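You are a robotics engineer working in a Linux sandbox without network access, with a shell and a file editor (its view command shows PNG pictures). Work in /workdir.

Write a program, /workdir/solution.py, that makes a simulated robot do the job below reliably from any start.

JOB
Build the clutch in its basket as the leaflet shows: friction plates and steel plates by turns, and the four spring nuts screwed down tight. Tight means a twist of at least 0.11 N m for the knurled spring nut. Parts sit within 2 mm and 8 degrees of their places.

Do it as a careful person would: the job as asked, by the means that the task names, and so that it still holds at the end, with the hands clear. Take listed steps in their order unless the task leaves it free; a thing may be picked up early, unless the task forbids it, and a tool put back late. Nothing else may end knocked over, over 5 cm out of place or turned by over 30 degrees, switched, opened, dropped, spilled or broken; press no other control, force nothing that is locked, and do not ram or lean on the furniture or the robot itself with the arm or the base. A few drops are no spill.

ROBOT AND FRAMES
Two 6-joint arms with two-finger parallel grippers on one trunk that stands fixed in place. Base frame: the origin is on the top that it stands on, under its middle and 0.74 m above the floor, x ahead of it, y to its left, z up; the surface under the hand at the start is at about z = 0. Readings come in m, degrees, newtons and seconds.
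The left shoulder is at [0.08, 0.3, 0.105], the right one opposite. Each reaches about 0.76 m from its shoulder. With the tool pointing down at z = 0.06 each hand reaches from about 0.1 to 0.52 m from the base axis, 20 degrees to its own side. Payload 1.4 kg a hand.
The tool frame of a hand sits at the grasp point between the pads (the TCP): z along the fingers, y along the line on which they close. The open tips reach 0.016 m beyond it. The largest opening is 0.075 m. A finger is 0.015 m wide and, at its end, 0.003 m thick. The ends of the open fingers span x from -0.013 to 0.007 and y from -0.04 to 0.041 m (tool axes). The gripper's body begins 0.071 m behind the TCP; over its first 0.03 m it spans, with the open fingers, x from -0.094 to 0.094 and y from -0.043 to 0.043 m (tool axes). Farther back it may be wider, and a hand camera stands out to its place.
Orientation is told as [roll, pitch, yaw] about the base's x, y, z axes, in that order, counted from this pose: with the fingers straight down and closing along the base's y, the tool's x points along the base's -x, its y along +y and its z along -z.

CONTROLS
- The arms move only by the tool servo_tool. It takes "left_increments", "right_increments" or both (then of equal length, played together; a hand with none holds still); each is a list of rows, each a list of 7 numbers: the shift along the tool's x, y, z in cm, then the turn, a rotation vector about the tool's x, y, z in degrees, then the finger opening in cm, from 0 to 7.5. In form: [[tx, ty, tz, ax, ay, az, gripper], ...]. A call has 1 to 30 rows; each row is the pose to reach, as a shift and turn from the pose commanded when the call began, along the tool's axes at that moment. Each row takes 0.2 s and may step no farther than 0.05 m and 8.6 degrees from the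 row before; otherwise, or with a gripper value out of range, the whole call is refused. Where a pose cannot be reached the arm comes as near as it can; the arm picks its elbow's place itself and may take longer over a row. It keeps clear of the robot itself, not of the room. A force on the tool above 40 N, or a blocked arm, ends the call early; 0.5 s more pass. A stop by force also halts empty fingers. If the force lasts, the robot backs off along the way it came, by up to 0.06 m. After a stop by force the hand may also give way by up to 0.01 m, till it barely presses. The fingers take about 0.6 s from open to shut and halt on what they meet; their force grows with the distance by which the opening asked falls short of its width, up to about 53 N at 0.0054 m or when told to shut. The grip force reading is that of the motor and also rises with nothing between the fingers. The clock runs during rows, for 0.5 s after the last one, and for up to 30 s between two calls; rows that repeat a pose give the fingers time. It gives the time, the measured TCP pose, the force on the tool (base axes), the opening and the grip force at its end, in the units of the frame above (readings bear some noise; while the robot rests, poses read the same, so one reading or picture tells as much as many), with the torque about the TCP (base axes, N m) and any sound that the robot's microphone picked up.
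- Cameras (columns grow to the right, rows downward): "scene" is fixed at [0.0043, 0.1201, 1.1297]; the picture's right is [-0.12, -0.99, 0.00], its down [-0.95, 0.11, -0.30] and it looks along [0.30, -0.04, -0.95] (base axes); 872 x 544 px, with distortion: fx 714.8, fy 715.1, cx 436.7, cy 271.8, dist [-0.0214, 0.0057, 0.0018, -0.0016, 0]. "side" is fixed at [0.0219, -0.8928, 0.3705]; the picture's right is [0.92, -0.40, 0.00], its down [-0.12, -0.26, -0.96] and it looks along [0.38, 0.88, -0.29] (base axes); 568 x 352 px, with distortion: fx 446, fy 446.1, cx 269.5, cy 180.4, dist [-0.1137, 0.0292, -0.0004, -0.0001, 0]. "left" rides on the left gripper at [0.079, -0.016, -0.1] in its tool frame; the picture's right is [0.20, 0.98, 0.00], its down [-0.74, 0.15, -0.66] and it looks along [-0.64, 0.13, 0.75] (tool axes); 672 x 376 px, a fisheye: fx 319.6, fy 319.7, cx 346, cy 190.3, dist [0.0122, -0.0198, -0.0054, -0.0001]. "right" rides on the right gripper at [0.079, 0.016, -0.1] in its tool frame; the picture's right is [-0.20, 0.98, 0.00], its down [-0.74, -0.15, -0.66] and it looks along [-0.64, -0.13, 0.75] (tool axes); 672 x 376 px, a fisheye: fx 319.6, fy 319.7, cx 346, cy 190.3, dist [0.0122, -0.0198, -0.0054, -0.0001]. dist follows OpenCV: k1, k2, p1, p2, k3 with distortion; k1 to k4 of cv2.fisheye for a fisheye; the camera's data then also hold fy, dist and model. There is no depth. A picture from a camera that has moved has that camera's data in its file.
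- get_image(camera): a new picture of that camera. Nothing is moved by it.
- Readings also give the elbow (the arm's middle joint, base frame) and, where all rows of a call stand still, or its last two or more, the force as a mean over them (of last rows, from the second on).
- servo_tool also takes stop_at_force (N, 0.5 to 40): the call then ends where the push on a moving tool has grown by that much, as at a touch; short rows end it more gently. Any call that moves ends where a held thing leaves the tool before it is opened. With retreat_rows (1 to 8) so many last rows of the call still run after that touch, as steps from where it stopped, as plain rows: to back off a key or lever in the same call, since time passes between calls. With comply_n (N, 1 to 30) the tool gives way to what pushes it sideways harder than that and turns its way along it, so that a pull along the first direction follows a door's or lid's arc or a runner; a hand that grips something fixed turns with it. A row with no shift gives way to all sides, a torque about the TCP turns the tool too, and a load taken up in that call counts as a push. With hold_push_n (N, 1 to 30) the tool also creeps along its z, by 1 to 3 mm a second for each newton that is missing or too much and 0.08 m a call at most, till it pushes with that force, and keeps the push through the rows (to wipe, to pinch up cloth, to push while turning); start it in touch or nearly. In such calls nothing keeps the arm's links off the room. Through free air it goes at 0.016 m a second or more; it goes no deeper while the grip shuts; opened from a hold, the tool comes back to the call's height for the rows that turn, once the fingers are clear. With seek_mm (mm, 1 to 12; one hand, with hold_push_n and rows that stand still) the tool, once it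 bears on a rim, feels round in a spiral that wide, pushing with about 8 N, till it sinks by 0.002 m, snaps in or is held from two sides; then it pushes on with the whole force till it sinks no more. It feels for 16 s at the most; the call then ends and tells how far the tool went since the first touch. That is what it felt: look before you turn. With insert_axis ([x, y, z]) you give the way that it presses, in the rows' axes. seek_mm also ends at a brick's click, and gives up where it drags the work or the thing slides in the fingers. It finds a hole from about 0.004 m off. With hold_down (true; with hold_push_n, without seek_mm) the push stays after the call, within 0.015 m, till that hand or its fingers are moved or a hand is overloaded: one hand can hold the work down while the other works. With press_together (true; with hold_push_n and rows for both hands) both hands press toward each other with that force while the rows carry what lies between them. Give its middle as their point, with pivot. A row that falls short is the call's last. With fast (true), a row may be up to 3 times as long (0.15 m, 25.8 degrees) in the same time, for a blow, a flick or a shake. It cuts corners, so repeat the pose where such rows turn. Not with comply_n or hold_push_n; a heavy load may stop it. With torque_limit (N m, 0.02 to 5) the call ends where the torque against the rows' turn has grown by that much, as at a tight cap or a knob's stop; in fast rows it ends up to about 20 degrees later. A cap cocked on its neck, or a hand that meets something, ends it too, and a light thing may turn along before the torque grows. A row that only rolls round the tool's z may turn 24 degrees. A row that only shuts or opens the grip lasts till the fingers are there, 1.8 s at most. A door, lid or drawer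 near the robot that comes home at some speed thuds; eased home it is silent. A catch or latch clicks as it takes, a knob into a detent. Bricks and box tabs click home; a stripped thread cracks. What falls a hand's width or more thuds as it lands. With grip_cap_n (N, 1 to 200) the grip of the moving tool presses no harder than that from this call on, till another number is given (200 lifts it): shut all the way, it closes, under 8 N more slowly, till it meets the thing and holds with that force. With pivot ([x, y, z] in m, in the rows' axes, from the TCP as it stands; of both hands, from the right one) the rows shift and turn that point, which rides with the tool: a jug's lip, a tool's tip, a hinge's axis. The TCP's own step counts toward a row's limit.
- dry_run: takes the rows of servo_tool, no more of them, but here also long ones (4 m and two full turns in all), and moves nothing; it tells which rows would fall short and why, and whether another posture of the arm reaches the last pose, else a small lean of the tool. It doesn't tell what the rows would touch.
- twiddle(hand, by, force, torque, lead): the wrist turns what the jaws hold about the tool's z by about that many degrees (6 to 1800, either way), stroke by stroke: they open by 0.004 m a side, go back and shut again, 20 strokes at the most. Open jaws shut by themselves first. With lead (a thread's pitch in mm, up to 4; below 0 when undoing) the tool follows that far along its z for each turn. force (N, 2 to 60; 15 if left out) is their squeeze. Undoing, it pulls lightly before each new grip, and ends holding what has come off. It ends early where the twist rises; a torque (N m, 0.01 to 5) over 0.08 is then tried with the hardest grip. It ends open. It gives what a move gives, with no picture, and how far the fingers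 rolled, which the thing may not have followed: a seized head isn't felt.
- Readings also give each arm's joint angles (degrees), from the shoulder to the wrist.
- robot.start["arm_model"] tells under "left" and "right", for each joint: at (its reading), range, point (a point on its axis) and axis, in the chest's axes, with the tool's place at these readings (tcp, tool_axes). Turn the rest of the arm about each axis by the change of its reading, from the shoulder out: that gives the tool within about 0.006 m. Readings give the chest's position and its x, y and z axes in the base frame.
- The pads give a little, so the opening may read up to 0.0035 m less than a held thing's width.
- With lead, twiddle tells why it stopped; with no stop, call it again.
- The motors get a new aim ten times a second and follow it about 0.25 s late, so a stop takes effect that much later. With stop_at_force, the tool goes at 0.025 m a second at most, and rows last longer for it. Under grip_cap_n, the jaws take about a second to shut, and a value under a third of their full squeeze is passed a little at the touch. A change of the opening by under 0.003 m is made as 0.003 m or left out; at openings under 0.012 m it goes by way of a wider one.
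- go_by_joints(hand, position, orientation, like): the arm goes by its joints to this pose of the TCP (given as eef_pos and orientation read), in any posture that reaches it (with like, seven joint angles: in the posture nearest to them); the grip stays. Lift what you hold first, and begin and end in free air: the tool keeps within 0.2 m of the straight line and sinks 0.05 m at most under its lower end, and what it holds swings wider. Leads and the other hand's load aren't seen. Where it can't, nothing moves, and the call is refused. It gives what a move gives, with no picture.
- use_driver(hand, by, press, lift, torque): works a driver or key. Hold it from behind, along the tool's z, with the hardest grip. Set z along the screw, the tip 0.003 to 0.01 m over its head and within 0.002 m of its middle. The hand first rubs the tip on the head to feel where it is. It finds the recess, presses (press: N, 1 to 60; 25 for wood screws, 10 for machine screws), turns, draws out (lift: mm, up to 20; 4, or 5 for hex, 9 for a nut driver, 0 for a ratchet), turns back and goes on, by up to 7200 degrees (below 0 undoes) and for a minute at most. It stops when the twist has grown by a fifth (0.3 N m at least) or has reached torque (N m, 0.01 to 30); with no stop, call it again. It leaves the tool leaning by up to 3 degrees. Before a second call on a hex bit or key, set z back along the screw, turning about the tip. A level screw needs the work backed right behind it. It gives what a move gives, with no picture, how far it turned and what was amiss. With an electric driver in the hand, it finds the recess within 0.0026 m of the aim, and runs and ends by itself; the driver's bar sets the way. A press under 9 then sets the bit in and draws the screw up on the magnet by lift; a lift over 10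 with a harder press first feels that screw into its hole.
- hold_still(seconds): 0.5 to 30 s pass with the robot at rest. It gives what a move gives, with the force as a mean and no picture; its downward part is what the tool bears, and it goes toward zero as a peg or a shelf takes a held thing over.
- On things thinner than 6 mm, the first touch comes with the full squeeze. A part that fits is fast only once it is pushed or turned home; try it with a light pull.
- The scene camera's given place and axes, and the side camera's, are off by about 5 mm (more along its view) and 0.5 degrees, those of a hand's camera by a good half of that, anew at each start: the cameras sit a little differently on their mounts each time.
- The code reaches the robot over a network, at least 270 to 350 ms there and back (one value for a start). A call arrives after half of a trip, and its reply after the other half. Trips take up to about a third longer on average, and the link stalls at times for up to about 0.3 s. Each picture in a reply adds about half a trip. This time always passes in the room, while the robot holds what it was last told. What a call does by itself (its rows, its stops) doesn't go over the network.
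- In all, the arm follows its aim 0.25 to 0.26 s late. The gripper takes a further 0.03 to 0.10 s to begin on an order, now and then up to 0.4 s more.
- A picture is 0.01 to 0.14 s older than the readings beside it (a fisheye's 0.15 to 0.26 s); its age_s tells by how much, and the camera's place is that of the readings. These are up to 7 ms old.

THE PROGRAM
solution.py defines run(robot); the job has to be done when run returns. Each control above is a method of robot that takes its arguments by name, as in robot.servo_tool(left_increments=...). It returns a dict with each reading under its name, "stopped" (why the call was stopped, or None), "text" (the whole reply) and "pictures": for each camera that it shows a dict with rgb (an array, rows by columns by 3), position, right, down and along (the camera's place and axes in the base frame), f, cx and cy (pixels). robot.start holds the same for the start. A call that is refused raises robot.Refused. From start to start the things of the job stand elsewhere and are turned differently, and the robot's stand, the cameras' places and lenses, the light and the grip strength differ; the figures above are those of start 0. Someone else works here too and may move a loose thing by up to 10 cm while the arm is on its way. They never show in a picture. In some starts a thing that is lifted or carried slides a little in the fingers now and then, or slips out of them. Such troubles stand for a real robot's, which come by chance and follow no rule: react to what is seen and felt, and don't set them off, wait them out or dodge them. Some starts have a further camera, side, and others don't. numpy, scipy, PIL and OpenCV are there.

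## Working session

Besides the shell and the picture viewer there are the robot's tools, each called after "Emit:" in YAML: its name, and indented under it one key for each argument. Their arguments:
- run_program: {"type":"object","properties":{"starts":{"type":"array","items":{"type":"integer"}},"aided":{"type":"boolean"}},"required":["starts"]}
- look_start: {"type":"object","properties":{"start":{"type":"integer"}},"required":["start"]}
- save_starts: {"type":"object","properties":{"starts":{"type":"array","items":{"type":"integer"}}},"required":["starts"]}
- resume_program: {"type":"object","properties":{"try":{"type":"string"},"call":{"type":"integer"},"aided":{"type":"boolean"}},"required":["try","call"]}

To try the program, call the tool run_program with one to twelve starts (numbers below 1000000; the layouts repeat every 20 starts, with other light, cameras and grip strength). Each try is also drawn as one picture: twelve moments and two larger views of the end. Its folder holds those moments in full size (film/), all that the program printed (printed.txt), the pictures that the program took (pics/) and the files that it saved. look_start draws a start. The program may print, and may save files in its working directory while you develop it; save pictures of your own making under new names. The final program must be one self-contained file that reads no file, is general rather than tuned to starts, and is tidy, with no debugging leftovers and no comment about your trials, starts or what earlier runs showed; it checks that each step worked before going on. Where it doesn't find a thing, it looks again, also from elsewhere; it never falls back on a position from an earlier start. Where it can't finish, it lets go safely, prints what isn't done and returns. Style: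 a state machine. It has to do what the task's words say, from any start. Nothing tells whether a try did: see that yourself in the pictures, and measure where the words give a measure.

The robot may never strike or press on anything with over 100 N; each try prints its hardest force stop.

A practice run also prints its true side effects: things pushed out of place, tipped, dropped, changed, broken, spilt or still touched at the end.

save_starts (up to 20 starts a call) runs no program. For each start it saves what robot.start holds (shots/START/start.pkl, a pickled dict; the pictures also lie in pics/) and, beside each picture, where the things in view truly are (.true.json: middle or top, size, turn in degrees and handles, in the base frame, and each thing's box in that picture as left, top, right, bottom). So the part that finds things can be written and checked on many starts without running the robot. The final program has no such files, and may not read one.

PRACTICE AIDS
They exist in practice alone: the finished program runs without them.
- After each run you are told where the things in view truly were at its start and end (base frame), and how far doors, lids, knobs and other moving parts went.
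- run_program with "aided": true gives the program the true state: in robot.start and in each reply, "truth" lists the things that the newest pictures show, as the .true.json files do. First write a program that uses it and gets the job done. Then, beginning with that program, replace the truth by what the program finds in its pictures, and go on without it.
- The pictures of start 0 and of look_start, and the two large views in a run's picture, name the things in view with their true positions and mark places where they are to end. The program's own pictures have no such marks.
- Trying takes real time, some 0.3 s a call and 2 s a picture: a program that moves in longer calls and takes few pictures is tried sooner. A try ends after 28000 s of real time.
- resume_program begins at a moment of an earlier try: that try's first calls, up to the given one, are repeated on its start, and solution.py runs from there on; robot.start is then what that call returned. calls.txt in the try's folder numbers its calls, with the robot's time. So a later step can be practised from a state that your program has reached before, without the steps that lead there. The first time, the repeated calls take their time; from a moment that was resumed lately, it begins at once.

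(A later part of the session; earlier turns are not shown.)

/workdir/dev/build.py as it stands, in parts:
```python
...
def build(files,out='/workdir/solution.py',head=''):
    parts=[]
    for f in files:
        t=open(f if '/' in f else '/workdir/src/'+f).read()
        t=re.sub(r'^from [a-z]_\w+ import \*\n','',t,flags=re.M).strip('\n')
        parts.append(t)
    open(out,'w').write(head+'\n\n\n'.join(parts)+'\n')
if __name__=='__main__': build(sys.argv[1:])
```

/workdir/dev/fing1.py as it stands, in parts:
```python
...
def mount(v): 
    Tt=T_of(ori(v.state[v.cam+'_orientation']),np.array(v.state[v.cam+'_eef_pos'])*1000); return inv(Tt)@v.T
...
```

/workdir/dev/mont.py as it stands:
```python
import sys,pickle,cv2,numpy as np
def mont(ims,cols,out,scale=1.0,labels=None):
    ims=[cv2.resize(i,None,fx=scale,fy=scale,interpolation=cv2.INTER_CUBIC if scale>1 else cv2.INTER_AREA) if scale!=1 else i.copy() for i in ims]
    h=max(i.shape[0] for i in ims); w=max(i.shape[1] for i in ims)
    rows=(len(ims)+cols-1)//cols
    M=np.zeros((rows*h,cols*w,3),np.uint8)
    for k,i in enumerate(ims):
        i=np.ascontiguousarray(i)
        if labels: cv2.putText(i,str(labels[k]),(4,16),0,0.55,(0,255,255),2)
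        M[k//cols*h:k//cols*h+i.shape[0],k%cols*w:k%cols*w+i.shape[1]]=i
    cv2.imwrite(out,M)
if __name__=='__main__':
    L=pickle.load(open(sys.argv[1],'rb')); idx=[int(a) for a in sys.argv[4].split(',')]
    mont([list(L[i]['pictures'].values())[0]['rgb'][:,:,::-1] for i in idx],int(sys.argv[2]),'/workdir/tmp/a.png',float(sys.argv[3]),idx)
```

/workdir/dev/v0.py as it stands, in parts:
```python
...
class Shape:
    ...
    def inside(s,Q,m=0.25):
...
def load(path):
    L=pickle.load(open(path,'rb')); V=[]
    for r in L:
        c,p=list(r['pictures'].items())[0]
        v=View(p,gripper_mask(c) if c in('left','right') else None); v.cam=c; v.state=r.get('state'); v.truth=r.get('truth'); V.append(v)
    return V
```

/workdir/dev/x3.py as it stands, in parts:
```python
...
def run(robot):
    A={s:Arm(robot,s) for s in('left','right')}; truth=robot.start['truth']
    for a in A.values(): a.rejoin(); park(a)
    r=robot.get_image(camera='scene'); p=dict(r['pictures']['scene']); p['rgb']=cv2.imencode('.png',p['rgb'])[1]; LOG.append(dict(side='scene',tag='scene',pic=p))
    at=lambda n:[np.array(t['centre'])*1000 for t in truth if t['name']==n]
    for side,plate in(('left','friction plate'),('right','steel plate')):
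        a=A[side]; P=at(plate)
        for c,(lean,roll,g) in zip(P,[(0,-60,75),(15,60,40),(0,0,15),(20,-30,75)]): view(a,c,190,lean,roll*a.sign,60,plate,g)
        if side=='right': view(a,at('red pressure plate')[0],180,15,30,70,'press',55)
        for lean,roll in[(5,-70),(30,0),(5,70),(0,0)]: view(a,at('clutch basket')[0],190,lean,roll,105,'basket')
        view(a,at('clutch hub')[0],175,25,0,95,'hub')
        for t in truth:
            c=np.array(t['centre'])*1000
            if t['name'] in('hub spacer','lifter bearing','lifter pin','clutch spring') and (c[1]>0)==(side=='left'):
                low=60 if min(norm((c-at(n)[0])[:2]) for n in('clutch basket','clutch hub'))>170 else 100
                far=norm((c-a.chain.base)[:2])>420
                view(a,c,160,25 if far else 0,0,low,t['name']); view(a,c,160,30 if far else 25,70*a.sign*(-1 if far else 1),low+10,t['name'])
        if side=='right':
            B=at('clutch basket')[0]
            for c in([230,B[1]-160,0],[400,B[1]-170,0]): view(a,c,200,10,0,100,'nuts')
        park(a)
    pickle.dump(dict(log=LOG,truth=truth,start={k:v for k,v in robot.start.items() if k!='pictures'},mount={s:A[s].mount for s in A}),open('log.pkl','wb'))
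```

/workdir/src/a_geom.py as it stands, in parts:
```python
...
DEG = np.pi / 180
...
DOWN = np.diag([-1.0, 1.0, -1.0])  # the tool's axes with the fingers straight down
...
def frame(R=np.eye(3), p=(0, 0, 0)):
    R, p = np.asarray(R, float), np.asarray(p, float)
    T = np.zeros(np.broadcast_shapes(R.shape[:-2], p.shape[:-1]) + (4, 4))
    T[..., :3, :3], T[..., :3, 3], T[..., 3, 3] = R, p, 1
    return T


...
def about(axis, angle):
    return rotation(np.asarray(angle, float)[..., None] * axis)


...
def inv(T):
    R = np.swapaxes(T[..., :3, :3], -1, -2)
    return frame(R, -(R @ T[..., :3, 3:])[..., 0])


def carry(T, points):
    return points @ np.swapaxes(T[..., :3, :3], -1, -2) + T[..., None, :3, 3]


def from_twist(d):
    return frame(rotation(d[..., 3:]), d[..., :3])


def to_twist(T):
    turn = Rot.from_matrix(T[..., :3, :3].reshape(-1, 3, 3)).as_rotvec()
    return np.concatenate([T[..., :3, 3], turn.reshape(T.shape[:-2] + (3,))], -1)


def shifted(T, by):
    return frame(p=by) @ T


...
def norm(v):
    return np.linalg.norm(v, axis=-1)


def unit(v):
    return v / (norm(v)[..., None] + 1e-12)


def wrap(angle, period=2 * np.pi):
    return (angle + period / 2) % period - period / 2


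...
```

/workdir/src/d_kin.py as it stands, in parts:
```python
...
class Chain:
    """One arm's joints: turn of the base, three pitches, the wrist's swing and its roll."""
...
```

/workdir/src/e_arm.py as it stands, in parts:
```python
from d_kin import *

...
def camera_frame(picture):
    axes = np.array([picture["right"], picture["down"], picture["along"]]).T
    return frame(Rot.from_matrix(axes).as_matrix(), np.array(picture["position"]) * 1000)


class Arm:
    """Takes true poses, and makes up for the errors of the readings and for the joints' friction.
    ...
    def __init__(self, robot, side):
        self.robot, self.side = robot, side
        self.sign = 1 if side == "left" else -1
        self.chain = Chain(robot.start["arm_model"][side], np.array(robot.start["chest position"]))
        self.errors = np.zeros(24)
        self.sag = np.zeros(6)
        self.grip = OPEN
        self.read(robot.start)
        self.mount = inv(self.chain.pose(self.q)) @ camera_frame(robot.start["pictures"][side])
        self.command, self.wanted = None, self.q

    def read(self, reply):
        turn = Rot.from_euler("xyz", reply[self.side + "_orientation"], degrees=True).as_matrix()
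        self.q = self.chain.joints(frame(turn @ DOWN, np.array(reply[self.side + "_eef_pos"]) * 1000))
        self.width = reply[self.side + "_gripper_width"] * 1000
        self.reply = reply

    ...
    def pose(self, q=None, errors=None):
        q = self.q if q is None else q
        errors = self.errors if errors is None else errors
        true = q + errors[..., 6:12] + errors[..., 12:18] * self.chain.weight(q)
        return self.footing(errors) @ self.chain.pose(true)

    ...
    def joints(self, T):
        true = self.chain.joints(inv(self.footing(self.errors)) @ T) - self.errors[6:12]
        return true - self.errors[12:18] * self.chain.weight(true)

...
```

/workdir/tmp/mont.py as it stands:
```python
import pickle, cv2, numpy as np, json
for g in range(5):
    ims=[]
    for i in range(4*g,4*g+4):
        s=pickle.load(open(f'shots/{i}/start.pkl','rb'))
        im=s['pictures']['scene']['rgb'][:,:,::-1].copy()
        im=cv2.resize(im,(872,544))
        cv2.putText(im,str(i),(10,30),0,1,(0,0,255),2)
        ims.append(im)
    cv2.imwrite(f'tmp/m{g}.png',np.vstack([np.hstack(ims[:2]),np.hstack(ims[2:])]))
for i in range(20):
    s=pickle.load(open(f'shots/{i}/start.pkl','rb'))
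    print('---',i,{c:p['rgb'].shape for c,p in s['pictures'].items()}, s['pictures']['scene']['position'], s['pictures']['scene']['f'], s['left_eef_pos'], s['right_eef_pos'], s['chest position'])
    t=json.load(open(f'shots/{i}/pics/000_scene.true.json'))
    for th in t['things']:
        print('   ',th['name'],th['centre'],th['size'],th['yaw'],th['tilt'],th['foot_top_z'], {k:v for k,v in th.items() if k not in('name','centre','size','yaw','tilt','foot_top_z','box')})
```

View /workdir/tmp/a.png

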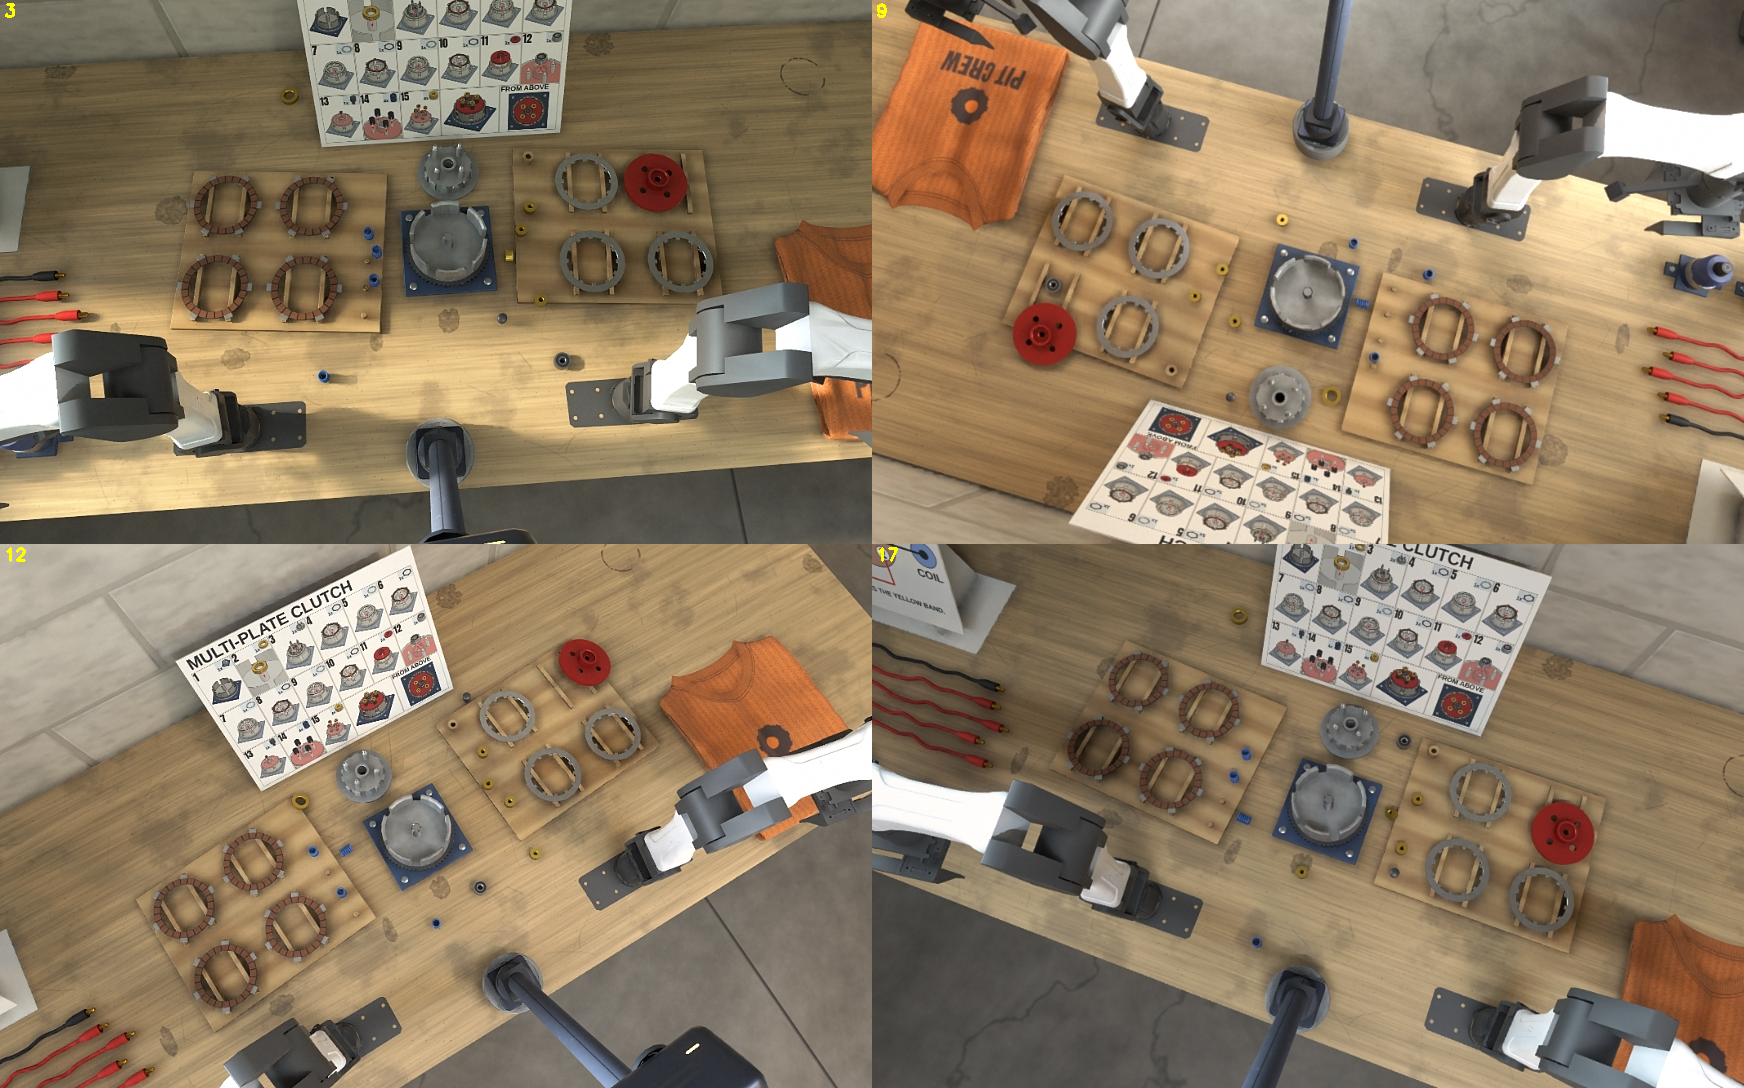

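```bash
cd /workdir/src; cat > b_shape.py <<'EOF'
from a_geom import *


# ---------------------------------------------------------------- shapes

class Shape:
    """A thing's edges, to look for in pictures, and its solids, which hide and obstruct."""

    def __init__(self):
        self.points, self.tangents = np.zeros((0, 3)), np.zeros((0, 3))
        self.walls, self.blocks = [], []
        self.tubes = np.zeros((0, 10))

    def add(self, points, tangents):
        self.points = np.vstack([self.points, points])
        self.tangents = np.vstack([self.tangents, unit(np.broadcast_to(tangents, points.shape))])

    def line(self, a, b, count, turn=0.0):
        a, b = np.array([a, b], float) @ about(Z, turn * DEG).T
        self.add(a + (b - a) * (np.arange(count)[:, None] + 0.5) / count, b - a)

    def ring(self, radius, z, count, centre=(0, 0), span=(0, 360)):
        R = about(Z, (span[0] + (span[1] - span[0]) * (np.arange(count) + 0.5) / count) * DEG)
        self.add(R[..., 0] * radius + [*centre, z], R[..., 1])

    def wall(self, radius, low, high, count, centre=(0, 0)):
        """The outline of an upright cylinder, which depends on the viewpoint."""
        self.walls.append((radius, low, high, count, np.array(centre, float)))

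    def tube(self, inner, outer, low, high, centre=(0, 0), teeth=(0, 0, 0)):
        """teeth: their number, the angle of the first and their half width (below 0 for gaps)."""
        self.tubes = np.vstack([self.tubes, [*centre, inner, outer, low, high, teeth[0], teeth[1] * DEG, teeth[2], 0]])

    def block(self, middle, half):
        self.blocks.append((np.array(middle, float), np.array(half, float)))

    def edges(self, eye):
        points, tangents = [self.points], [self.tangents]
        for radius, low, high, count, centre in self.walls:
            way = eye[:2] - centre
            if norm(way) > radius * 1.2:
                for sign in (1, -1):
                    angle = np.arctan2(way[1], way[0]) + sign * np.arccos(radius / norm(way))
                    foot = np.r_[centre + radius * np.array([np.cos(angle), np.sin(angle)]), low]
                    points.append(foot + Z * (high - low) * (np.arange(count)[:, None] + 0.5) / count)
                    tangents.append(np.tile(Z, (count, 1)))
        return np.vstack(points), np.vstack(tangents)

    @staticmethod
    def off_teeth(tube, x, y):
        count, first, half = tube[6:9]
        aside = np.hypot(x, y) * np.abs(np.sin(wrap(np.arctan2(y, x) - first, 2 * np.pi / count)))
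        return np.sign(half) * aside - half

    def hides(self, points, eye, skin=0.3):
        hidden = np.zeros(len(points), bool)
        way = eye - points
        flat = (way[:, :2] ** 2).sum(1) + 1e-9
        for tube in self.tubes:
            start = points[:, :2] - tube[:2]
            nearest = -(start * way[:, :2]).sum(1) / flat
            miss = ((start + nearest[:, None] * way[:, :2]) ** 2).sum(1)
            inner, outer = (np.sqrt(np.maximum(r ** 2 - miss, 0) / flat)
                            for r in (tube[2] + skin * (tube[2] > 0), tube[3] - skin))
            ends = np.sort((tube[4:6, None] + [[skin], [-skin]] - points[:, 2]) / (way[:, 2] + 1e-9), 0)
            low = np.maximum(np.maximum(ends[0], 0), nearest - outer)
            high = np.minimum(np.minimum(ends[1], 1), nearest + outer)
            for enter, leave in ((low, np.minimum(high, nearest - inner)), (np.maximum(low, nearest + inner), high)):
                hit = leave > enter
                if tube[6] and hit.any():
                    at = start[hit] + np.linspace(enter[hit], leave[hit], 4)[..., None] * way[hit, :2]
                    hit[hit] = (self.off_teeth(tube, at[..., 0], at[..., 1]) < -skin).any(0)
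                hidden |= hit
        return hidden

    def distance(self, points):
        """How far points lie outside the solids; below 0 inside."""
        def join(*gaps):
            return np.sqrt(sum(np.maximum(gap, 0) ** 2 for gap in gaps)) + np.minimum(np.maximum.reduce(gaps), 0)

        least = np.full(points.shape[:-1], np.inf)
        for tube in self.tubes:
            x, y = points[..., 0] - tube[0], points[..., 1] - tube[1]
            radius = np.hypot(x, y)
            gaps = [np.maximum(radius - tube[3], tube[2] - radius) if tube[2] else radius - tube[3],
                    np.maximum(points[..., 2] - tube[5], tube[4] - points[..., 2])]
            if tube[6]:
                gaps.append(self.off_teeth(tube, x, y))
            least = np.minimum(least, join(*gaps))
        for middle, half in self.blocks:
            least = np.minimum(least, join(*np.moveaxis(np.abs(points - middle) - half, -1, 0)))
        return least


def around(radius, first, count):
    return about(Z, (first + np.arange(count) * 360 / count) * DEG)[:, :2, 0] * radius


POSTS = around(29.05, 45, 4)


def basket_shape():
    s = Shape()
    for turn in range(0, 360, 90):
        s.line((75, -75, 8.5), (75, 75, 8.5), 24, turn)
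    for bolt in around(84.85, 45, 4):
        s.ring(5.95, 12.9, 10, bolt)
        s.tube(0, 6, 0, 13, bolt)
    s.ring(61.05, 27.1, 60)
    for turn in range(0, 360, 60):
        for radius, z, gap in ((61.1, 70, 9.1), (58, 70, 9.1), (54.95, 66.9, 7.4), (54.95, 32, 7.4)):
            end, slot = np.arcsin(np.array([gap, 7.4]) / radius) / DEG
            angles = np.array([end, 20 + slot / 3, 40 - slot / 3, 60 - end])
            corners = about(Z, angles * DEG)[..., 0] * radius + Z * z
            for a, b in zip(corners, corners[1:]):
                s.line(a, b, 4, turn)
        for y in (-7.4, 7.4):
            for x in (60.65, 54.45):
                s.line((x, y, 34), (x, y, 65), 8, turn)
    s.wall(8.5, 32, 66, 10)
    s.ring(6.5, 69, 16)
    s.ring(8.5, 32, 16)
    s.block((0, 0, 5), (75, 75, 5))
    s.tube(0, 61.05, 0, 32)
    s.tube(0, 68, 14, 24)
    s.tube(55.2, 60.8, 0, 66.9, teeth=(6, 0, -7.6))
    s.tube(58, 60.8, 66, 70, teeth=(6, 0, -9.1))
    s.tube(0, 8.5, 0, 66)
    s.tube(0, 6.5, 65, 69)
    return s


def hub_shape():
    s = Shape()
    s.ring(53, 4.4, 80)
    for turn in range(15, 360, 30):
        for y in (-5.7, 5.7):
            s.line((40.95, y, 5.4), (40.95, y, 20), 5, turn)
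        s.line((40.95, -5.7, 4.4), (40.95, 5.7, 4.4), 3, turn)
        s.ring(37.65, 25.4, 3, span=(turn + 9, turn + 21))
    s.ring(13, 36.2, 30)
    s.ring(8.7, 36.2, 24)
    s.ring(13, 25.4, 24)
    s.wall(13, 25.4, 36.2, 3)
    for post in POSTS:
        s.wall(4.94, 25.4, 55, 10, post)
        s.ring(4.94, 56.5, 10, post)
        s.ring(4.94, 25.4, 10, post)
        s.wall(2.55, 56.5, 62, 4, post)
        s.ring(1.55, 64, 6, post)
        s.tube(0, 4.94, 25, 56.5, post)
        s.tube(0, 2.55, 56, 63, post)
    s.tube(0, 53, 0, 4.4)
    s.tube(0, 37.65, 0, 25.4)
    s.tube(37, 40.95, 0, 21, teeth=(12, 15, 5.7))
    s.tube(8.7, 13, 25, 36.2)
    return s


def friction_shape():
    s = Shape()
    for turn in range(0, 360, 60):
        s.ring(53.3, 3, 14, span=(turn + 8, turn + 52))
        s.line((60, -6.5, 3), (60, 6.5, 3), 4, turn)
        for y in (-6.5, 6.5):
            s.line((52.3, y, 3), (60, y, 3), 3, turn)
    s.ring(42.3, 3, 80)
    s.tube(42.3, 53.3, 0, 3)
    s.tube(53, 60, 0, 3, teeth=(6, 0, 6.5))
    return s


def steel_shape():
    s = Shape()
    s.ring(53, 2, 100)
    for turn in range(0, 360, 30):
        s.ring(41.9, 2, 5, span=(turn + 7, turn + 23))
        s.line((38.35, -3.35, 2), (38.35, 3.35, 2), 3, turn)
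        for y in (-3.35, 3.35):
            s.line((41.4, y, 2), (38.85, y, 2), 2, turn)
    s.tube(41.9, 53, 0, 2)
    s.tube(38.35, 42, 0, 2, teeth=(12, 0, 3.35))
    return s


def pressure_shape():
    s = Shape()
    s.ring(53, 7.9, 100)
    s.ring(53, 0, 100)
    s.ring(17.6, 24, 30)
    s.ring(14.3, 24, 30)
    s.ring(17.6, 7.9, 30)
    s.ring(14.3, 16, 24)
    s.wall(17.6, 7.9, 24, 5)
    for post in POSTS:
        s.ring(5.5, 7.9, 14, post)
    s.tube(0, 53, 0, 7.9)
    s.tube(14.3, 17.6, 7, 24)
    s.tube(0, 17.6, 7, 16)
    return s
EOF
cat > c_view.py <<'EOF'
from b_shape import *


# ---------------------------------------------------------------- fitting shapes to pictures

def camera_frame(picture):
    axes = np.array([picture["right"], picture["down"], picture["along"]]).T
    return frame(Rot.from_matrix(axes).as_matrix(), np.array(picture["position"]) * 1000)


class View:
    """A picture with its lens, the camera's pose and the pixels that may be used."""

    def __init__(self, picture):
        self.rgb = picture["rgb"]
        self.size = np.array(self.rgb.shape[1::-1])
        self.focal = np.array([picture["f"], picture.get("fy", picture["f"])])
        self.centre = np.array([picture["cx"], picture["cy"]])
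        self.dist = np.array(picture.get("dist", [0.0] * 5), float)
        self.fisheye = picture.get("model") == "fisheye"
        self.pose = camera_frame(picture)
        self.tone = cv2.GaussianBlur(np.sqrt(self.rgb.astype(np.float32) + 10) * 22, (0, 0), 0.6)
        self.free = np.ones(self.rgb.shape[:2], np.uint8)
        self.directions = None

    def lens(self, points):
        """Pixels of points that are given in the camera's frame."""
        d, flat = self.dist, points[..., :2]
        if self.fisheye:
            radius = norm(flat) + 1e-9
            angle = np.arctan2(radius, points[..., 2])
            square = np.minimum(angle ** 2, 2)
            flat = flat * (angle * np.polyval([d[3], d[2], d[1], d[0], 1], square) / radius)[..., None]
        else:
            flat = flat / np.maximum(points[..., 2:], 1)
            square = np.minimum((flat ** 2).sum(-1, keepdims=True), 1)
            flat = flat * (np.polyval([d[4], d[1], d[0], 1], square) + 2 * flat @ d[[3, 2], None]) + square * d[[3, 2]]
        return flat * self.focal + self.centre

    def pixels(self, points):
        return self.lens((points - self.pose[:3, 3]) @ self.pose[:3, :3])

    def rays(self, pixels):
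        pixels = np.reshape(pixels, (-1, 1, 2)).astype(float)
        K = np.r_[np.c_[np.diag(self.focal), self.centre], [Z]]
        flat = (cv2.fisheye.undistortPoints if self.fisheye else cv2.undistortPoints)(pixels, K, self.dist)
        return unit(np.c_[flat.reshape(-1, 2), np.ones(len(pixels))]) @ self.pose[:3, :3].T

    def ground(self, pixels, z):
        """Where the rays through these pixels meet the height z."""
        rays = self.rays(pixels)
        return self.pose[:3, 3] + rays * (z - self.pose[2, 3]) / np.minimum(rays[:, 2:], -1e-3)

    def usable(self, pixels):
        column, row = np.moveaxis(np.clip(pixels.round().astype(int), 0, self.size - 1), -1, 0)
        return (self.free[row, column] > 0) & ((pixels > 4) & (pixels < self.size - 5)).all(-1)

    def cover(self, pixels, grow=7):
        hull = cv2.convexHull(pixels.round().astype(np.int32))
        cv2.fillConvexPoly(self.free, hull, 0)
        cv2.polylines(self.free, [hull], True, 0, grow)

    def outline(self, shape, T, others=()):
        """The shape's edge points that this picture shows, with their tangents."""
        eye = carry(inv(T), self.pose[None, :3, 3])[0]
        points, tangents = shape.edges(eye)
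        world = carry(T, points)
        keep = self.usable(self.pixels(world)) & (norm(np.cross(tangents, unit(eye - points))) > 0.3)
        keep[keep] = ~shape.hides(points[keep], eye)
        for other, place in others:
            local = carry(inv(place), np.vstack([self.pose[:3, 3], world[keep]]))
            keep[keep] = ~other.hides(local[1:], local[0])
        return points[keep], tangents[keep]

    def normals(self, T, points, tangents):
        """Pixels of edge points, the edge's normal there, and its shift per twist of the shape."""
        near = self.pixels(carry(T, points + 0.01 * np.r_[[0 * X], np.eye(3)][:, None]))
        slope = np.moveaxis(near[1:] - near[0], 0, 1) / 0.01
        normals = unit((tangents[:, None] @ slope)[:, 0, ::-1] * [-1, 1])
        shift = (slope @ normals[..., None])[..., 0]
        return near[0], normals, np.c_[shift, np.cross(points, shift)]

    def nearest_edges(self, pixels, normals, reach):
        """The distance along each normal to the best edge within reach, and its strength."""
        steps = np.arange(-np.ceil(reach) - 2, np.ceil(reach) + 2.1, 0.5)
        profile = 0
        for aside in (-1, 0, 1):
            at = (pixels + aside * normals[:, ::-1] * [1, -1])[:, None] + normals[:, None] * steps[:, None]
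            profile = profile + cv2.remap(self.tone, at.astype(np.float32), None, cv2.INTER_CUBIC,
                                          borderMode=cv2.BORDER_REPLICATE) / 3
        slope = norm(profile[:, 2:] - profile[:, :-2])
        before, here, after = slope[:, :-2], slope[:, 1:-1], slope[:, 2:]
        offset = steps[2:-2] + 0.25 * (before - after) / np.minimum(before - 2 * here + after, -1e-6)
        peak = (here >= before) & (here > after) & (np.abs(offset) <= reach)
        offset, strength = offset * peak, here ** 2 / (here ** 2 + 100) * peak
        best = np.arange(len(pixels)), (strength * np.exp(-(offset / reach) ** 2)).argmax(1)
        return offset[best], strength[best]

    def agreement(self, pixels, normals):
        """How well the picture has edges with these normals at these pixels, on average."""
        if self.directions is None:
            smooth = cv2.GaussianBlur(self.tone, (0, 0), 0.8)
            gx, gy = cv2.Sobel(smooth, cv2.CV_32F, 1, 0) / 8, cv2.Sobel(smooth, cv2.CV_32F, 0, 1) / 8
            xx, xy, yy = (gx * gx).sum(2), (gx * gy).sum(2), (gy * gy).sum(2)
            maps = np.array([cv2.GaussianBlur(((xx * c * c + 2 * xy * c * s + yy * s * s) / (xx + yy + 25)) ** 2, (0, 0), 1.2)
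                             for c, s in around(1, 0, 16)[:8].astype(np.float32)])
            self.directions = (maps - maps.mean(0)) * self.free
        bins = np.round(np.arctan2(normals[:, 1], normals[:, 0]) / (np.pi / 8)).astype(int) % 8
        column, row = np.moveaxis(np.clip(pixels.round().astype(int), 0, self.size - 1), -1, 0)
        return self.directions[bins, row, column].mean(-1)


class Fit:
    def __init__(self, pose, score=0.0, information=None, count=0):
        self.pose, self.score, self.information, self.count = pose, score, information, count


def fit(shape, T, views, spread, reaches=(6, 4, 3, 2, 2, 1.5, 1.5), others=()):
    """Draws a shape onto the edges of the pictures; spread: how far it may stray, as a twist."""
    start, prior = T, np.diag(np.asarray(spread, float) ** -2)
    for step, reach in enumerate(reaches):
        if step % 3 == 0:
            seen = [(view, *view.outline(shape, T, others)) for view in views]
            seen = [item for item in seen if len(item[1]) >= 8]
        if not seen:
            return Fit(T)
        found = []
        for view, points, tangents in seen:
            pixels, normals, slope = view.normals(T, points, tangents)
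            found.append((slope, *view.nearest_edges(pixels, normals, reach)))
        slope, offset, strength = map(np.concatenate, zip(*found))
        strayed, change = to_twist(inv(start) @ T), np.zeros(6)
        for _ in range(4):
            weighed = slope.T * strength / (1 + ((offset - slope @ change) / (0.3 * reach)) ** 2)
            change = np.linalg.solve(weighed @ slope + prior, weighed @ offset - prior @ strayed)
        T = T @ from_twist(change)
    score = np.mean(strength * np.exp(-(offset - slope @ change) ** 2 / 0.8))
    return Fit(T, score, weighed @ slope, len(offset))


def scan(shape, guesses, view, radius, step, others=(), keep=3):
    """Slides each guessed pose about on the level, and gives the best matches."""
    ticks = np.arange(-radius, radius + 0.01, step)
    shifts = np.stack(np.meshgrid(ticks, ticks, 0), -1).reshape(-1, 3)
    ranked = []
    for T in guesses:
        points, tangents = view.outline(shape, T, others)
        if len(points) >= 8:
            thin = max(1, len(points) // 120)
            normals = view.normals(T, points[::thin], tangents[::thin])[1]
            scores = view.agreement(view.pixels(carry(T, points[::thin]) + shifts[:, None]), normals)
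            ranked.append((scores.max(), shifted(T, shifts[scores.argmax()])))
    return [T for _, T in sorted(ranked, key=lambda item: -item[0])[:keep]]
EOF
python3 - <<'EOF'
import re
t=open('/workdir/src/e_arm.py').read()
t=re.sub(r'def camera_frame.*?\n\n\n','',t,flags=re.S,count=1).replace('from d_kin import *','from c_view import *\nfrom d_kin import *')
open('/workdir/src/e_arm.py','w').write(t)
EOF
cat > /workdir/dev/ds.py <<'EOF'
import sys,pickle,glob,time; sys.path[:0]=['/workdir/src','/workdir/dev']
from e_arm import *
from mont import mont
np.set_printoptions(suppress=True,linewidth=200,precision=2)
class FakeRobot: pass
def dataset(s):
    d=pickle.load(open((glob.glob(f'/workdir/runs/00[89]_start{s}/log.pkl'))[0],'rb'))
    rob=FakeRobot(); rob.start=dict(d['start']); rob.start['pictures']={}
    import json
    for side in('left','right'): rob.start['pictures'][side]=json.load(open(glob.glob(f'/workdir/runs/00[89]_start{s}/pics/000_{side}.json')[0]))
    for e in d['log']: e['pic']['rgb']=cv2.imdecode(e['pic']['rgb'],1)
    return rob,d['log'],d['truth']
STARTS=[0,1,2,3,4,7,10,12,13,14,17]
def draw(v,items,scale=3,crop=True,gamma=.7,pad=30,others=()):
    im=cv2.resize((255*(v.rgb[:,:,::-1]/255.)**gamma).astype(np.uint8),None,fx=scale,fy=scale,interpolation=cv2.INTER_CUBIC); U=[]
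    for sh,T in items:
        uv=v.pixels(carry(T,v.outline(sh,T,others)[0])); U.append(uv)
        for p in (uv+.5)*scale-.5: cv2.circle(im,(int(round(p[0])),int(round(p[1]))),1,(0,0,255),-1)
    if crop and sum(map(len,U)):
        U=np.vstack(U)*scale; a=np.maximum(U.min(0)-pad,0).astype(int); b=(U.max(0)+pad).astype(int); im=im[a[1]:b[1],a[0]:b[0]]
    return im
def patch(v,c,half=32,scale=4,gamma=.75):
    im=cv2.getRectSubPix(np.ascontiguousarray(v.rgb[:,:,::-1]),(2*half,2*half),(float(round(c[0]))-.5,float(round(c[1]))-.5))
    return cv2.resize((255*(im/255.)**gamma).astype(np.uint8),None,fx=scale,fy=scale,interpolation=cv2.INTER_CUBIC)
EOF
cd /workdir; cat > tmp/t.py <<'EOF'
import sys; sys.path.insert(0,'dev')
from ds import *
ims=[]
for s in (13,1,12):
    rob,L,truth=dataset(s)
    print([np.abs(e['err']/DEG).max().round(1) for e in L[1:]])
    for name in('hub spacer','lifter bearing','lifter pin','clutch spring'):
        E=[e for e in L if e['tag']==name]; t=[t for t in truth if t['name']==name]
        if name=='clutch spring': E=E[-2:]; t=t[-1:]
        for e in E:
            v=View(e['pic']); ims.append(patch(v,v.pixels(np.array(t[0]['centre'])*1000),52,2.5))
mont(ims,6,'tmp/a.png')
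EOF
python3 tmp/t.py
```

```text
[np.float64(0.6), np.float64(0.3), np.float64(0.3), np.float64(0.3), np.float64(0.3), np.float64(0.5), np.float64(0.4), np.float64(0.6), np.float64(0.5), np.float64(0.2), np.float64(0.2), np.float64(0.2), np.float64(0.6), np.float64(0.4), np.float64(0.1), np.float64(0.3), np.float64(0.3), np.float64(0.7), np.float64(0.4), np.float64(0.3), np.float64(0.4), np.float64(0.3), np.float64(0.6), np.float64(0.2), np.float64(0.3), np.float64(0.5), np.float64(0.3), np.float64(0.8), np.float64(0.3), np.float64(0.7), np.float64(0.2), np.float64(0.4)]
[np.float64(0.6), np.float64(0.3), np.float64(0.3), np.float64(0.3), np.float64(0.2), np.float64(0.3), np.float64(0.3), np.float64(1.0), np.float64(0.9), np.float64(0.5), np.float64(0.4), np.float64(0.2), np.float64(0.2), np.float64(0.3), np.float64(0.3), np.float64(0.4), np.float64(0.5), np.float64(0.7), np.float64(0.5), np.float64(0.2), np.float64(0.4), np.float64(0.5), np.float64(0.4), np.float64(0.3), np.float64(0.5), np.float64(0.4), np.float64(0.3), np.float64(0.3), np.float64(0.6), np.float64(0.8), np.float64(0.4), np.float64(0.4)]
[np.float64(0.8), np.float64(0.4), np.float64(0.3), np.float64(0.4), np.float64(0.3), np.float64(0.2), np.float64(0.2), np.float64(0.1), np.float64(0.4), np.float64(0.7), np.float64(0.3), np.float64(0.4), np.float64(0.4), np.float64(0.3), np.float64(0.3), np.float64(0.3), np.float64(0.3), np.float64(0.9), np.float64(0.4), np.float64(0.3), np.float64(0.5), np.float64(0.5), np.float64(0.3), np.float64(0.2), np.float64(0.2), np.float64(0.6), np.float64(0.4), np.float64(0.4), np.float64(0.4), np.float64(0.4), np.float64(0.3), np.float64(0.3)]
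```

View /workdir/tmp/a.png

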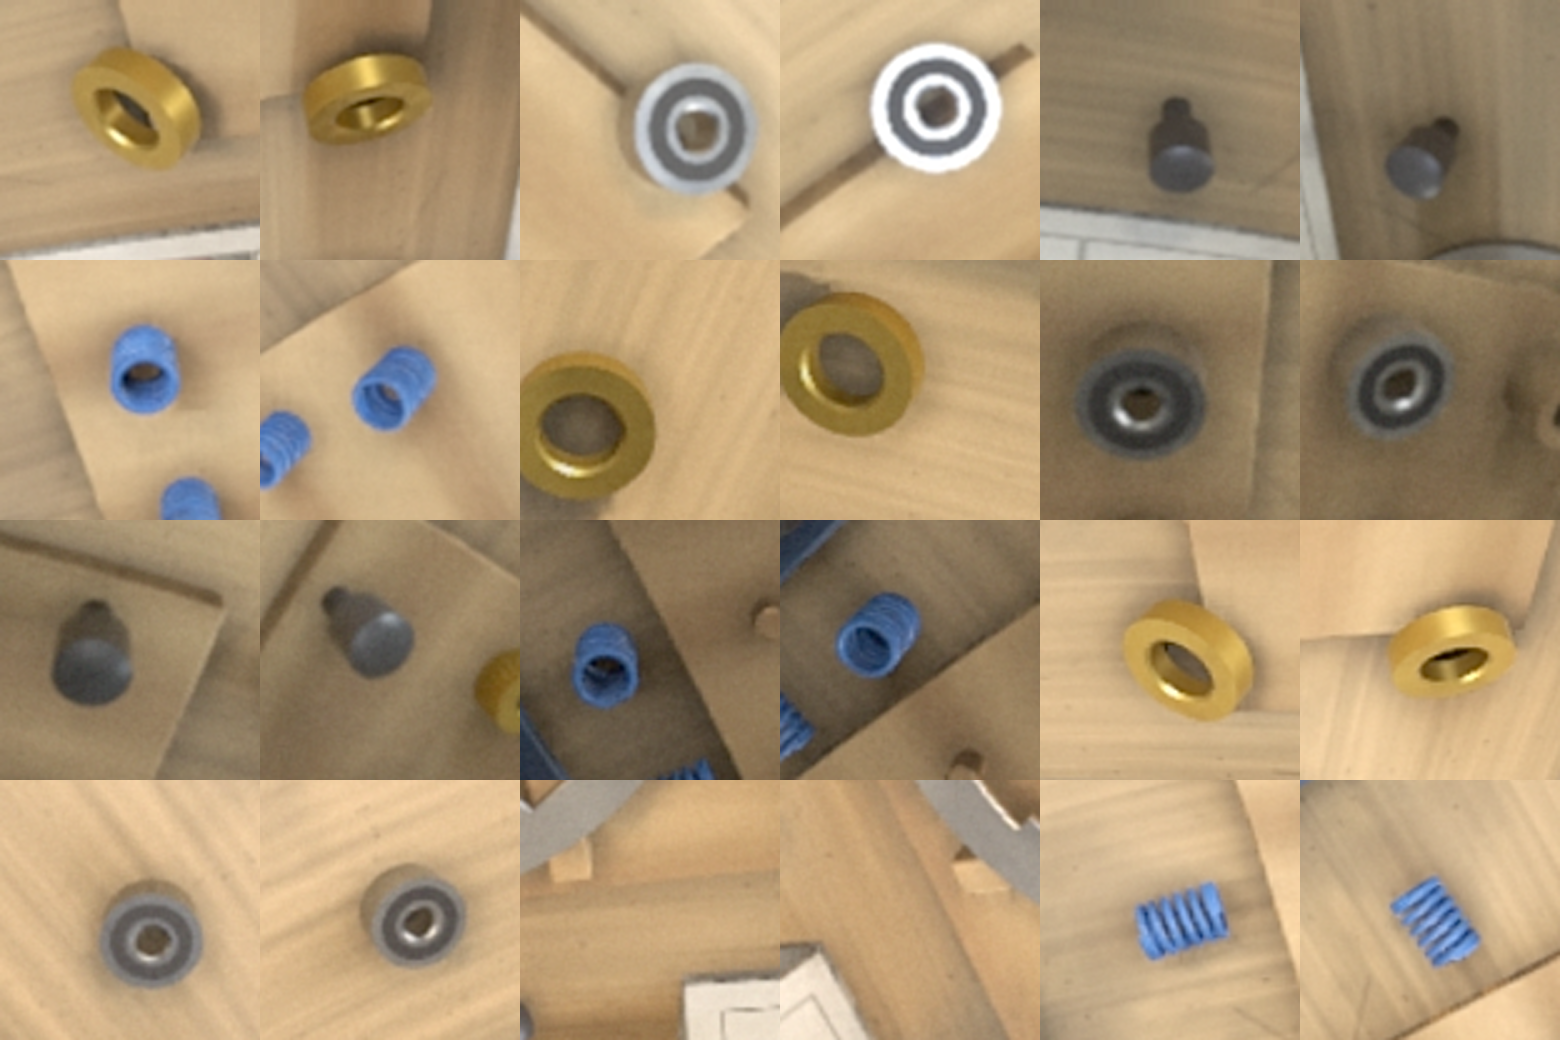

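```bash
cd /workdir; cat > dev/fing2.py <<'EOF'
from ds import *
ZO=[15.5,8,2,-4,-14,-30,-48]; ZF=[15.5,10,4,-10,-28]
def fingers(p,w,side):
    s=Shape(); tags=[]
    for sg in(1,-1):
        O=[(p['x0']+p['xs']*(14-z)/60,sg*(w/2+p[f't{i}']),z) for i,z in enumerate(ZO)]
        for i in range(len(O)-1): s.line(O[i],O[i+1],6); tags+=['o%d'%i]*6
        F=[(p[f'f{i}'],sg*(w/2+p['ft']+p['fs']*(14-z)/40),z) for i,z in enumerate(ZF)]
        if w>30 and (sg*side>0 or w>50):
            for i in range(len(F)-1): s.line(F[i],F[i+1],8); tags+=['f%d'%i]*8
        s.line((p['xt'],sg*(w/2+.5),16),(p['xt'],sg*(w/2+1.3),16),2); tags+=['tip']*2
    s.tags=np.array(tags); return s
if __name__=='__main__':
    views=[];M={}
    for st in STARTS:
        rob,L,truth=dataset(st)
        for side in('left','right'):
            a=Arm(rob,side); M[side,st]=a.mount; E=[e for e in L if e['side']==side]
            for e in E[:5]+E[-2:]:
                v=View(e['pic']); v.key=(side,st); v.w=e['width']; v.sg=a.sign; views.append(v)
    print(M['left',0],M['left',1],M['right',0]); M0=dict(M); keys=list(M)
    par=dict(x0=6.4,xs=-.3,t0=1.5,t1=3.1,t2=4.2,t3=5.2,t4=7.2,t5=14,t6=21.5,f0=-1,f1=-6.5,f2=-14,f3=-26.5,f4=-41.5,ft=-.5,fs=1.5,xt=0)
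    free=list(par); m=len(free); N=m+6*len(keys); par0=dict(par); I=np.eye(4)
    for R in (14,10,8,6,5,4,3,3,2,2,1.5,1.5):
        rows=[]
        for v in views:
            v.pose=M[v.key]; sh=fingers(par,v.w,v.sg); uv,n,Jp=v.normals(I,sh.points,sh.tangents); off,s=v.nearest_edges(uv,n,R); J=np.zeros((len(uv),N)); i=keys.index(v.key)
            J[:,m+6*i:m+6*i+6]=Jp
            for j,k in enumerate(free): J[:,j]=((v.pixels(fingers({**par,k:par[k]+.02},v.w,v.sg).points)-uv)*n).sum(1)/.02
            rows.append((J,off,s,sh.tags))
        J,off,s,tag=[np.concatenate(a) for a in zip(*rows)]
        W=np.r_[np.full(m,.02),np.tile(.5/np.array([2,2,2,.005,.005,.005])**2,len(keys))]; d=np.zeros(N)
        e0=np.r_[[par[k]-par0[k] for k in free],np.concatenate([to_twist(M0[k]@inv(M[k])) for k in keys])]
        for it in range(5):
            r=off-J@d; w=s/(1+(r/(.3*R))**2); d=np.linalg.solve((J.T*w)@J+np.diag(W),(J.T*w)@off-W*e0)
        for j,k in enumerate(free): par[k]+=d[j]
        for i,k in enumerate(keys): M[k]=inv(inv(M[k])@from_twist(d[m+6*i:m+6*i+6]))
    print({k:round(float(x),2) for k,x in par.items()}); q=s*np.exp(-r*r/.8); print({str(t):round(float(q[tag==t].mean()),2) for t in sorted(set(tag))})
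    E=np.array([to_twist(inv(M0[k])@M[k]) for k in keys]); E[:,3:]/=DEG; print(E[::2].mean(0),E[::2].std(0),E[1::2].mean(0),E[1::2].std(0))
    pickle.dump((par,M),open('/workdir/dev/fing2.pkl','wb'))
    ims=[]
    for v in (views[0],views[1],views[2],views[25]): v.pose=M[v.key]; ims.append(draw(v,[(fingers(par,v.w,v.sg),I)],3,gamma=.5)[:480])
    mont([np.hstack([ims[0],ims[2]]),np.hstack([ims[1],ims[3]])],1,'/workdir/tmp/a.png',.85)
EOF
cd dev; time python3 fing2.py
```

```text
[[   0.2    -0.74   -0.64   78.28]
 [   0.98    0.15    0.13  -16.91]
 [   0.     -0.66    0.75 -101.03]
 [   0.      0.      0.      1.  ]] [[   0.2    -0.74   -0.64   78.77]
 [   0.98    0.15    0.13  -17.17]
 [   0.     -0.66    0.75 -101.13]
 [   0.      0.      0.      1.  ]] [[ -0.2   -0.74  -0.64  79.5 ]
 [  0.98  -0.15  -0.13  16.47]
 [  0.    -0.66   0.75 -99.31]
 [  0.     0.     0.     1.  ]]
{'x0': 5.51, 'xs': 0.06, 't0': 1.5, 't1': 3.56, 't2': 4.53, 't3': 5.63, 't4': 7.37, 't5': 13.96, 't6': 21.51, 'f0': 20.42, 'f1': -6.49, 'f2': -13.67, 'f3': -26.75, 'f4': -41.76, 'ft': -0.41, 'fs': 1.95, 'xt': 3.01}
{'f0': 0.33, 'f1': 0.78, 'f2': 0.79, 'f3': 0.82, 'o0': 0.57, 'o1': 0.79, 'o2': 0.79, 'o3': 0.83, 'o4': 0.84, 'o5': 0.85, 'tip': 0.49}
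[ 0.56  1.6  -0.96 -0.03 -0.02  0.06] [1.2  1.78 2.84 0.2  0.2  0.11] [ 0.16  2.59 -3.37  0.02  0.2   0.04] [1.48 2.32 2.37 0.18 0.15 0.17]Traceback (most recent call last):
  File "/workdir/dev/fing2.py", line 43, in <module>
    mont([np.hstack([ims[0],ims[2]]),np.hstack([ims[1],ims[3]])],1,'/workdir/tmp/a.png',.85)
          ~~~~~~~~~^^^^^^^^^^^^^^^^^
    return _nx.concatenate(arrs, 1, dtype=dtype, casting=casting)
           ~~~~~~~~~~~~~~~^^^^^^^^^^^^^^^^^^^^^^^^^^^^^^^^^^^^^^^
ValueError: all the input array dimensions except for the concatenation axis must match exactly, but along dimension 0, the array at index 0 has size 480 and the array at index 1 has size 436

real	0m27.038s
user	0m28.861s
sys	0m0.550s
```

```bash
cd /workdir; cat > tmp/t.py <<'EOF'
import sys; sys.path.insert(0,'dev')
from ds import *
def rd(r,side): return frame(Rot.from_euler('xyz',r[side+'_orientation'],degrees=True).as_matrix()@DOWN,np.array(r[side+'_eef_pos'])*1000)
for side in('left','right'):
    M=[];D=[];D2=[]
    for i in range(20):
        s=pickle.load(open(f'shots/{i}/start.pkl','rb')); T=rd(s,side); C=camera_frame(s['pictures'][side]); m=s['arm_model'][side]
        T2=frame(Rot.from_matrix(np.array(m['tool_axes']).T).as_matrix(),(np.array(m['tcp']))*1000+[0,0,105])
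        M.append(inv(T)@C); D.append(inv(T2)@C); D2.append(np.array(s['chest position'])*1000)
    for A in(M,D):
        A=np.array(A); w=to_twist(inv(A[0])@A)[:,3:]/DEG; print(side,A[:,:3,3].mean(0),A[:,:3,3].std(0),w.std(0))
    print(np.mean(D2,0),np.std(D2,0))
    L=[r for r in pickle.load(open('runs/005_start5/log.pkl','rb')) if side in r['pictures'] and side+'_eef_pos' in r['state']]
    s=pickle.load(open(f'shots/5/start.pkl','rb')); k=Chain(s['arm_model'][side],np.array(s['chest position'])); mount=np.array(M)[0].copy(); mount[:3,3]=np.array(M)[:,:3,3].mean(0)
    J=np.array([r['state'][side+'_joint angles'] for r in L])[:,[0,1,3,4,5,6]]
    qa=k.joints(np.array([rd(r['state'],side) for r in L]))/DEG; qc=k.joints(np.array([camera_frame(r['pictures'][side]) for r in L])@inv(mount))/DEG
    sg=np.sign([np.corrcoef(J[:,j],qa[:,j])[0,1] for j in range(6)]); qb=J*sg
    print('a-b',(qa-qb).std(0),'a-c',(qa-qc).std(0),'b-c',(qb-qc).std(0))
    qb=qb+(qa-qb).mean(0); P=lambda q:k.pose(q*DEG)[:,:3,3]
    print('a-b',(P(qa)-P(qb)).std(0),'a-c',(P(qa)-P(qc)).std(0),'b-c',(P(qb)-P(qc)).std(0))
    for st in (0,1,13):
        rob,LL,_=dataset(st); E=[e for e in LL if e['side']==side]; T=k.pose(np.array([e['q'] for e in E])); C=np.array([camera_frame(e['pic']) for e in E]); A=inv(T)@C
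        print(st,A[:,:3,3].mean(0),A[:,:3,3].std(0),(to_twist(inv(A[0])@A)[:,3:]/DEG).std(0))
EOF
python3 tmp/t.py
```

```text
left [  78.62  -16.5  -101.07] [0.71 0.63 0.25] [0.05 0.05 0.05]
left [  78.59  -16.54 -101.05] [0.64 0.63 0.2 ] [0.05 0.04 0.04]
[  0.03  -0.04 105.03] [0.12 0.1  0.12]
a-b [0.03 0.05 0.07 0.06 0.03 0.05] a-c [0.08 0.13 0.15 0.09 0.07 0.07] b-c [0.07 0.12 0.14 0.07 0.07 0.06]
a-b [0.17 0.19 0.2 ] a-c [0.23 0.22 0.21] b-c [0.23 0.26 0.3 ]
0 [  78.1   -16.52 -100.89] [0.36 0.54 0.27] [0.04 0.03 0.02]
1 [  78.27  -16.85 -100.73] [0.46 0.43 0.17] [0.04 0.04 0.04]
13 [  79.32  -16.67 -101.58] [0.41 0.5  0.18] [0.04 0.03 0.04]
right [ 78.91  16.43 -99.55] [0.54 0.64 0.17] [0.05 0.05 0.05]
right [ 78.9   16.45 -99.57] [0.53 0.62 0.13] [0.04 0.04 0.05]
[  0.03  -0.04 105.03] [0.12 0.1  0.12]
a-b [0.03 0.05 0.07 0.06 0.04 0.04] a-c [0.05 0.08 0.12 0.09 0.06 0.07] b-c [0.05 0.1  0.14 0.09 0.08 0.08]
a-b [0.25 0.17 0.16] a-c [0.14 0.26 0.27] b-c [0.28 0.27 0.34]
0 [  78.84   16.75 -100.04] [0.44 0.33 0.22] [0.04 0.04 0.03]
1 [ 78.68  16.64 -99.65] [0.37 0.27 0.19] [0.06 0.03 0.03]
13 [ 78.02  16.19 -99.59] [0.42 0.48 0.2 ] [0.05 0.03 0.05]
```

```bash
cd /workdir; cat > tmp/t.py <<'EOF'
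import sys; sys.path.insert(0,'dev')
from ds import *
from fing2 import fingers
par,M=pickle.load(open('dev/fing2.pkl','rb')); ims=[]
for st,side,idx in((1,'left',(0,1,2)),(12,'right',(0,1,2))):
    rob,L,_=dataset(st); E=[e for e in L if e['side']==side]
    for i in idx:
        v=View(E[i]['pic']); v.pose=M[side,st]; sh=fingers(par,E[i]['width'],1 if side=='left' else -1)
        im=draw(v,[(sh,np.eye(4))],4,crop=False,gamma=.45); u=v.pixels(np.array([[3,-E[i]['width']/2,16],[3,E[i]['width']/2,16]]))*4
        if i==2: c=u.mean(0).astype(int); ims.append(im[c[1]-130:c[1]+330,c[0]-260:c[0]+260])
        else: ims.append(np.hstack([im[c[1]-70:c[1]+390,c[0]-130:c[0]+130] for c in u.astype(int)]))
mont(ims,3,'tmp/a.png')
EOF
python3 tmp/t.py
```

```text
(no output)
```

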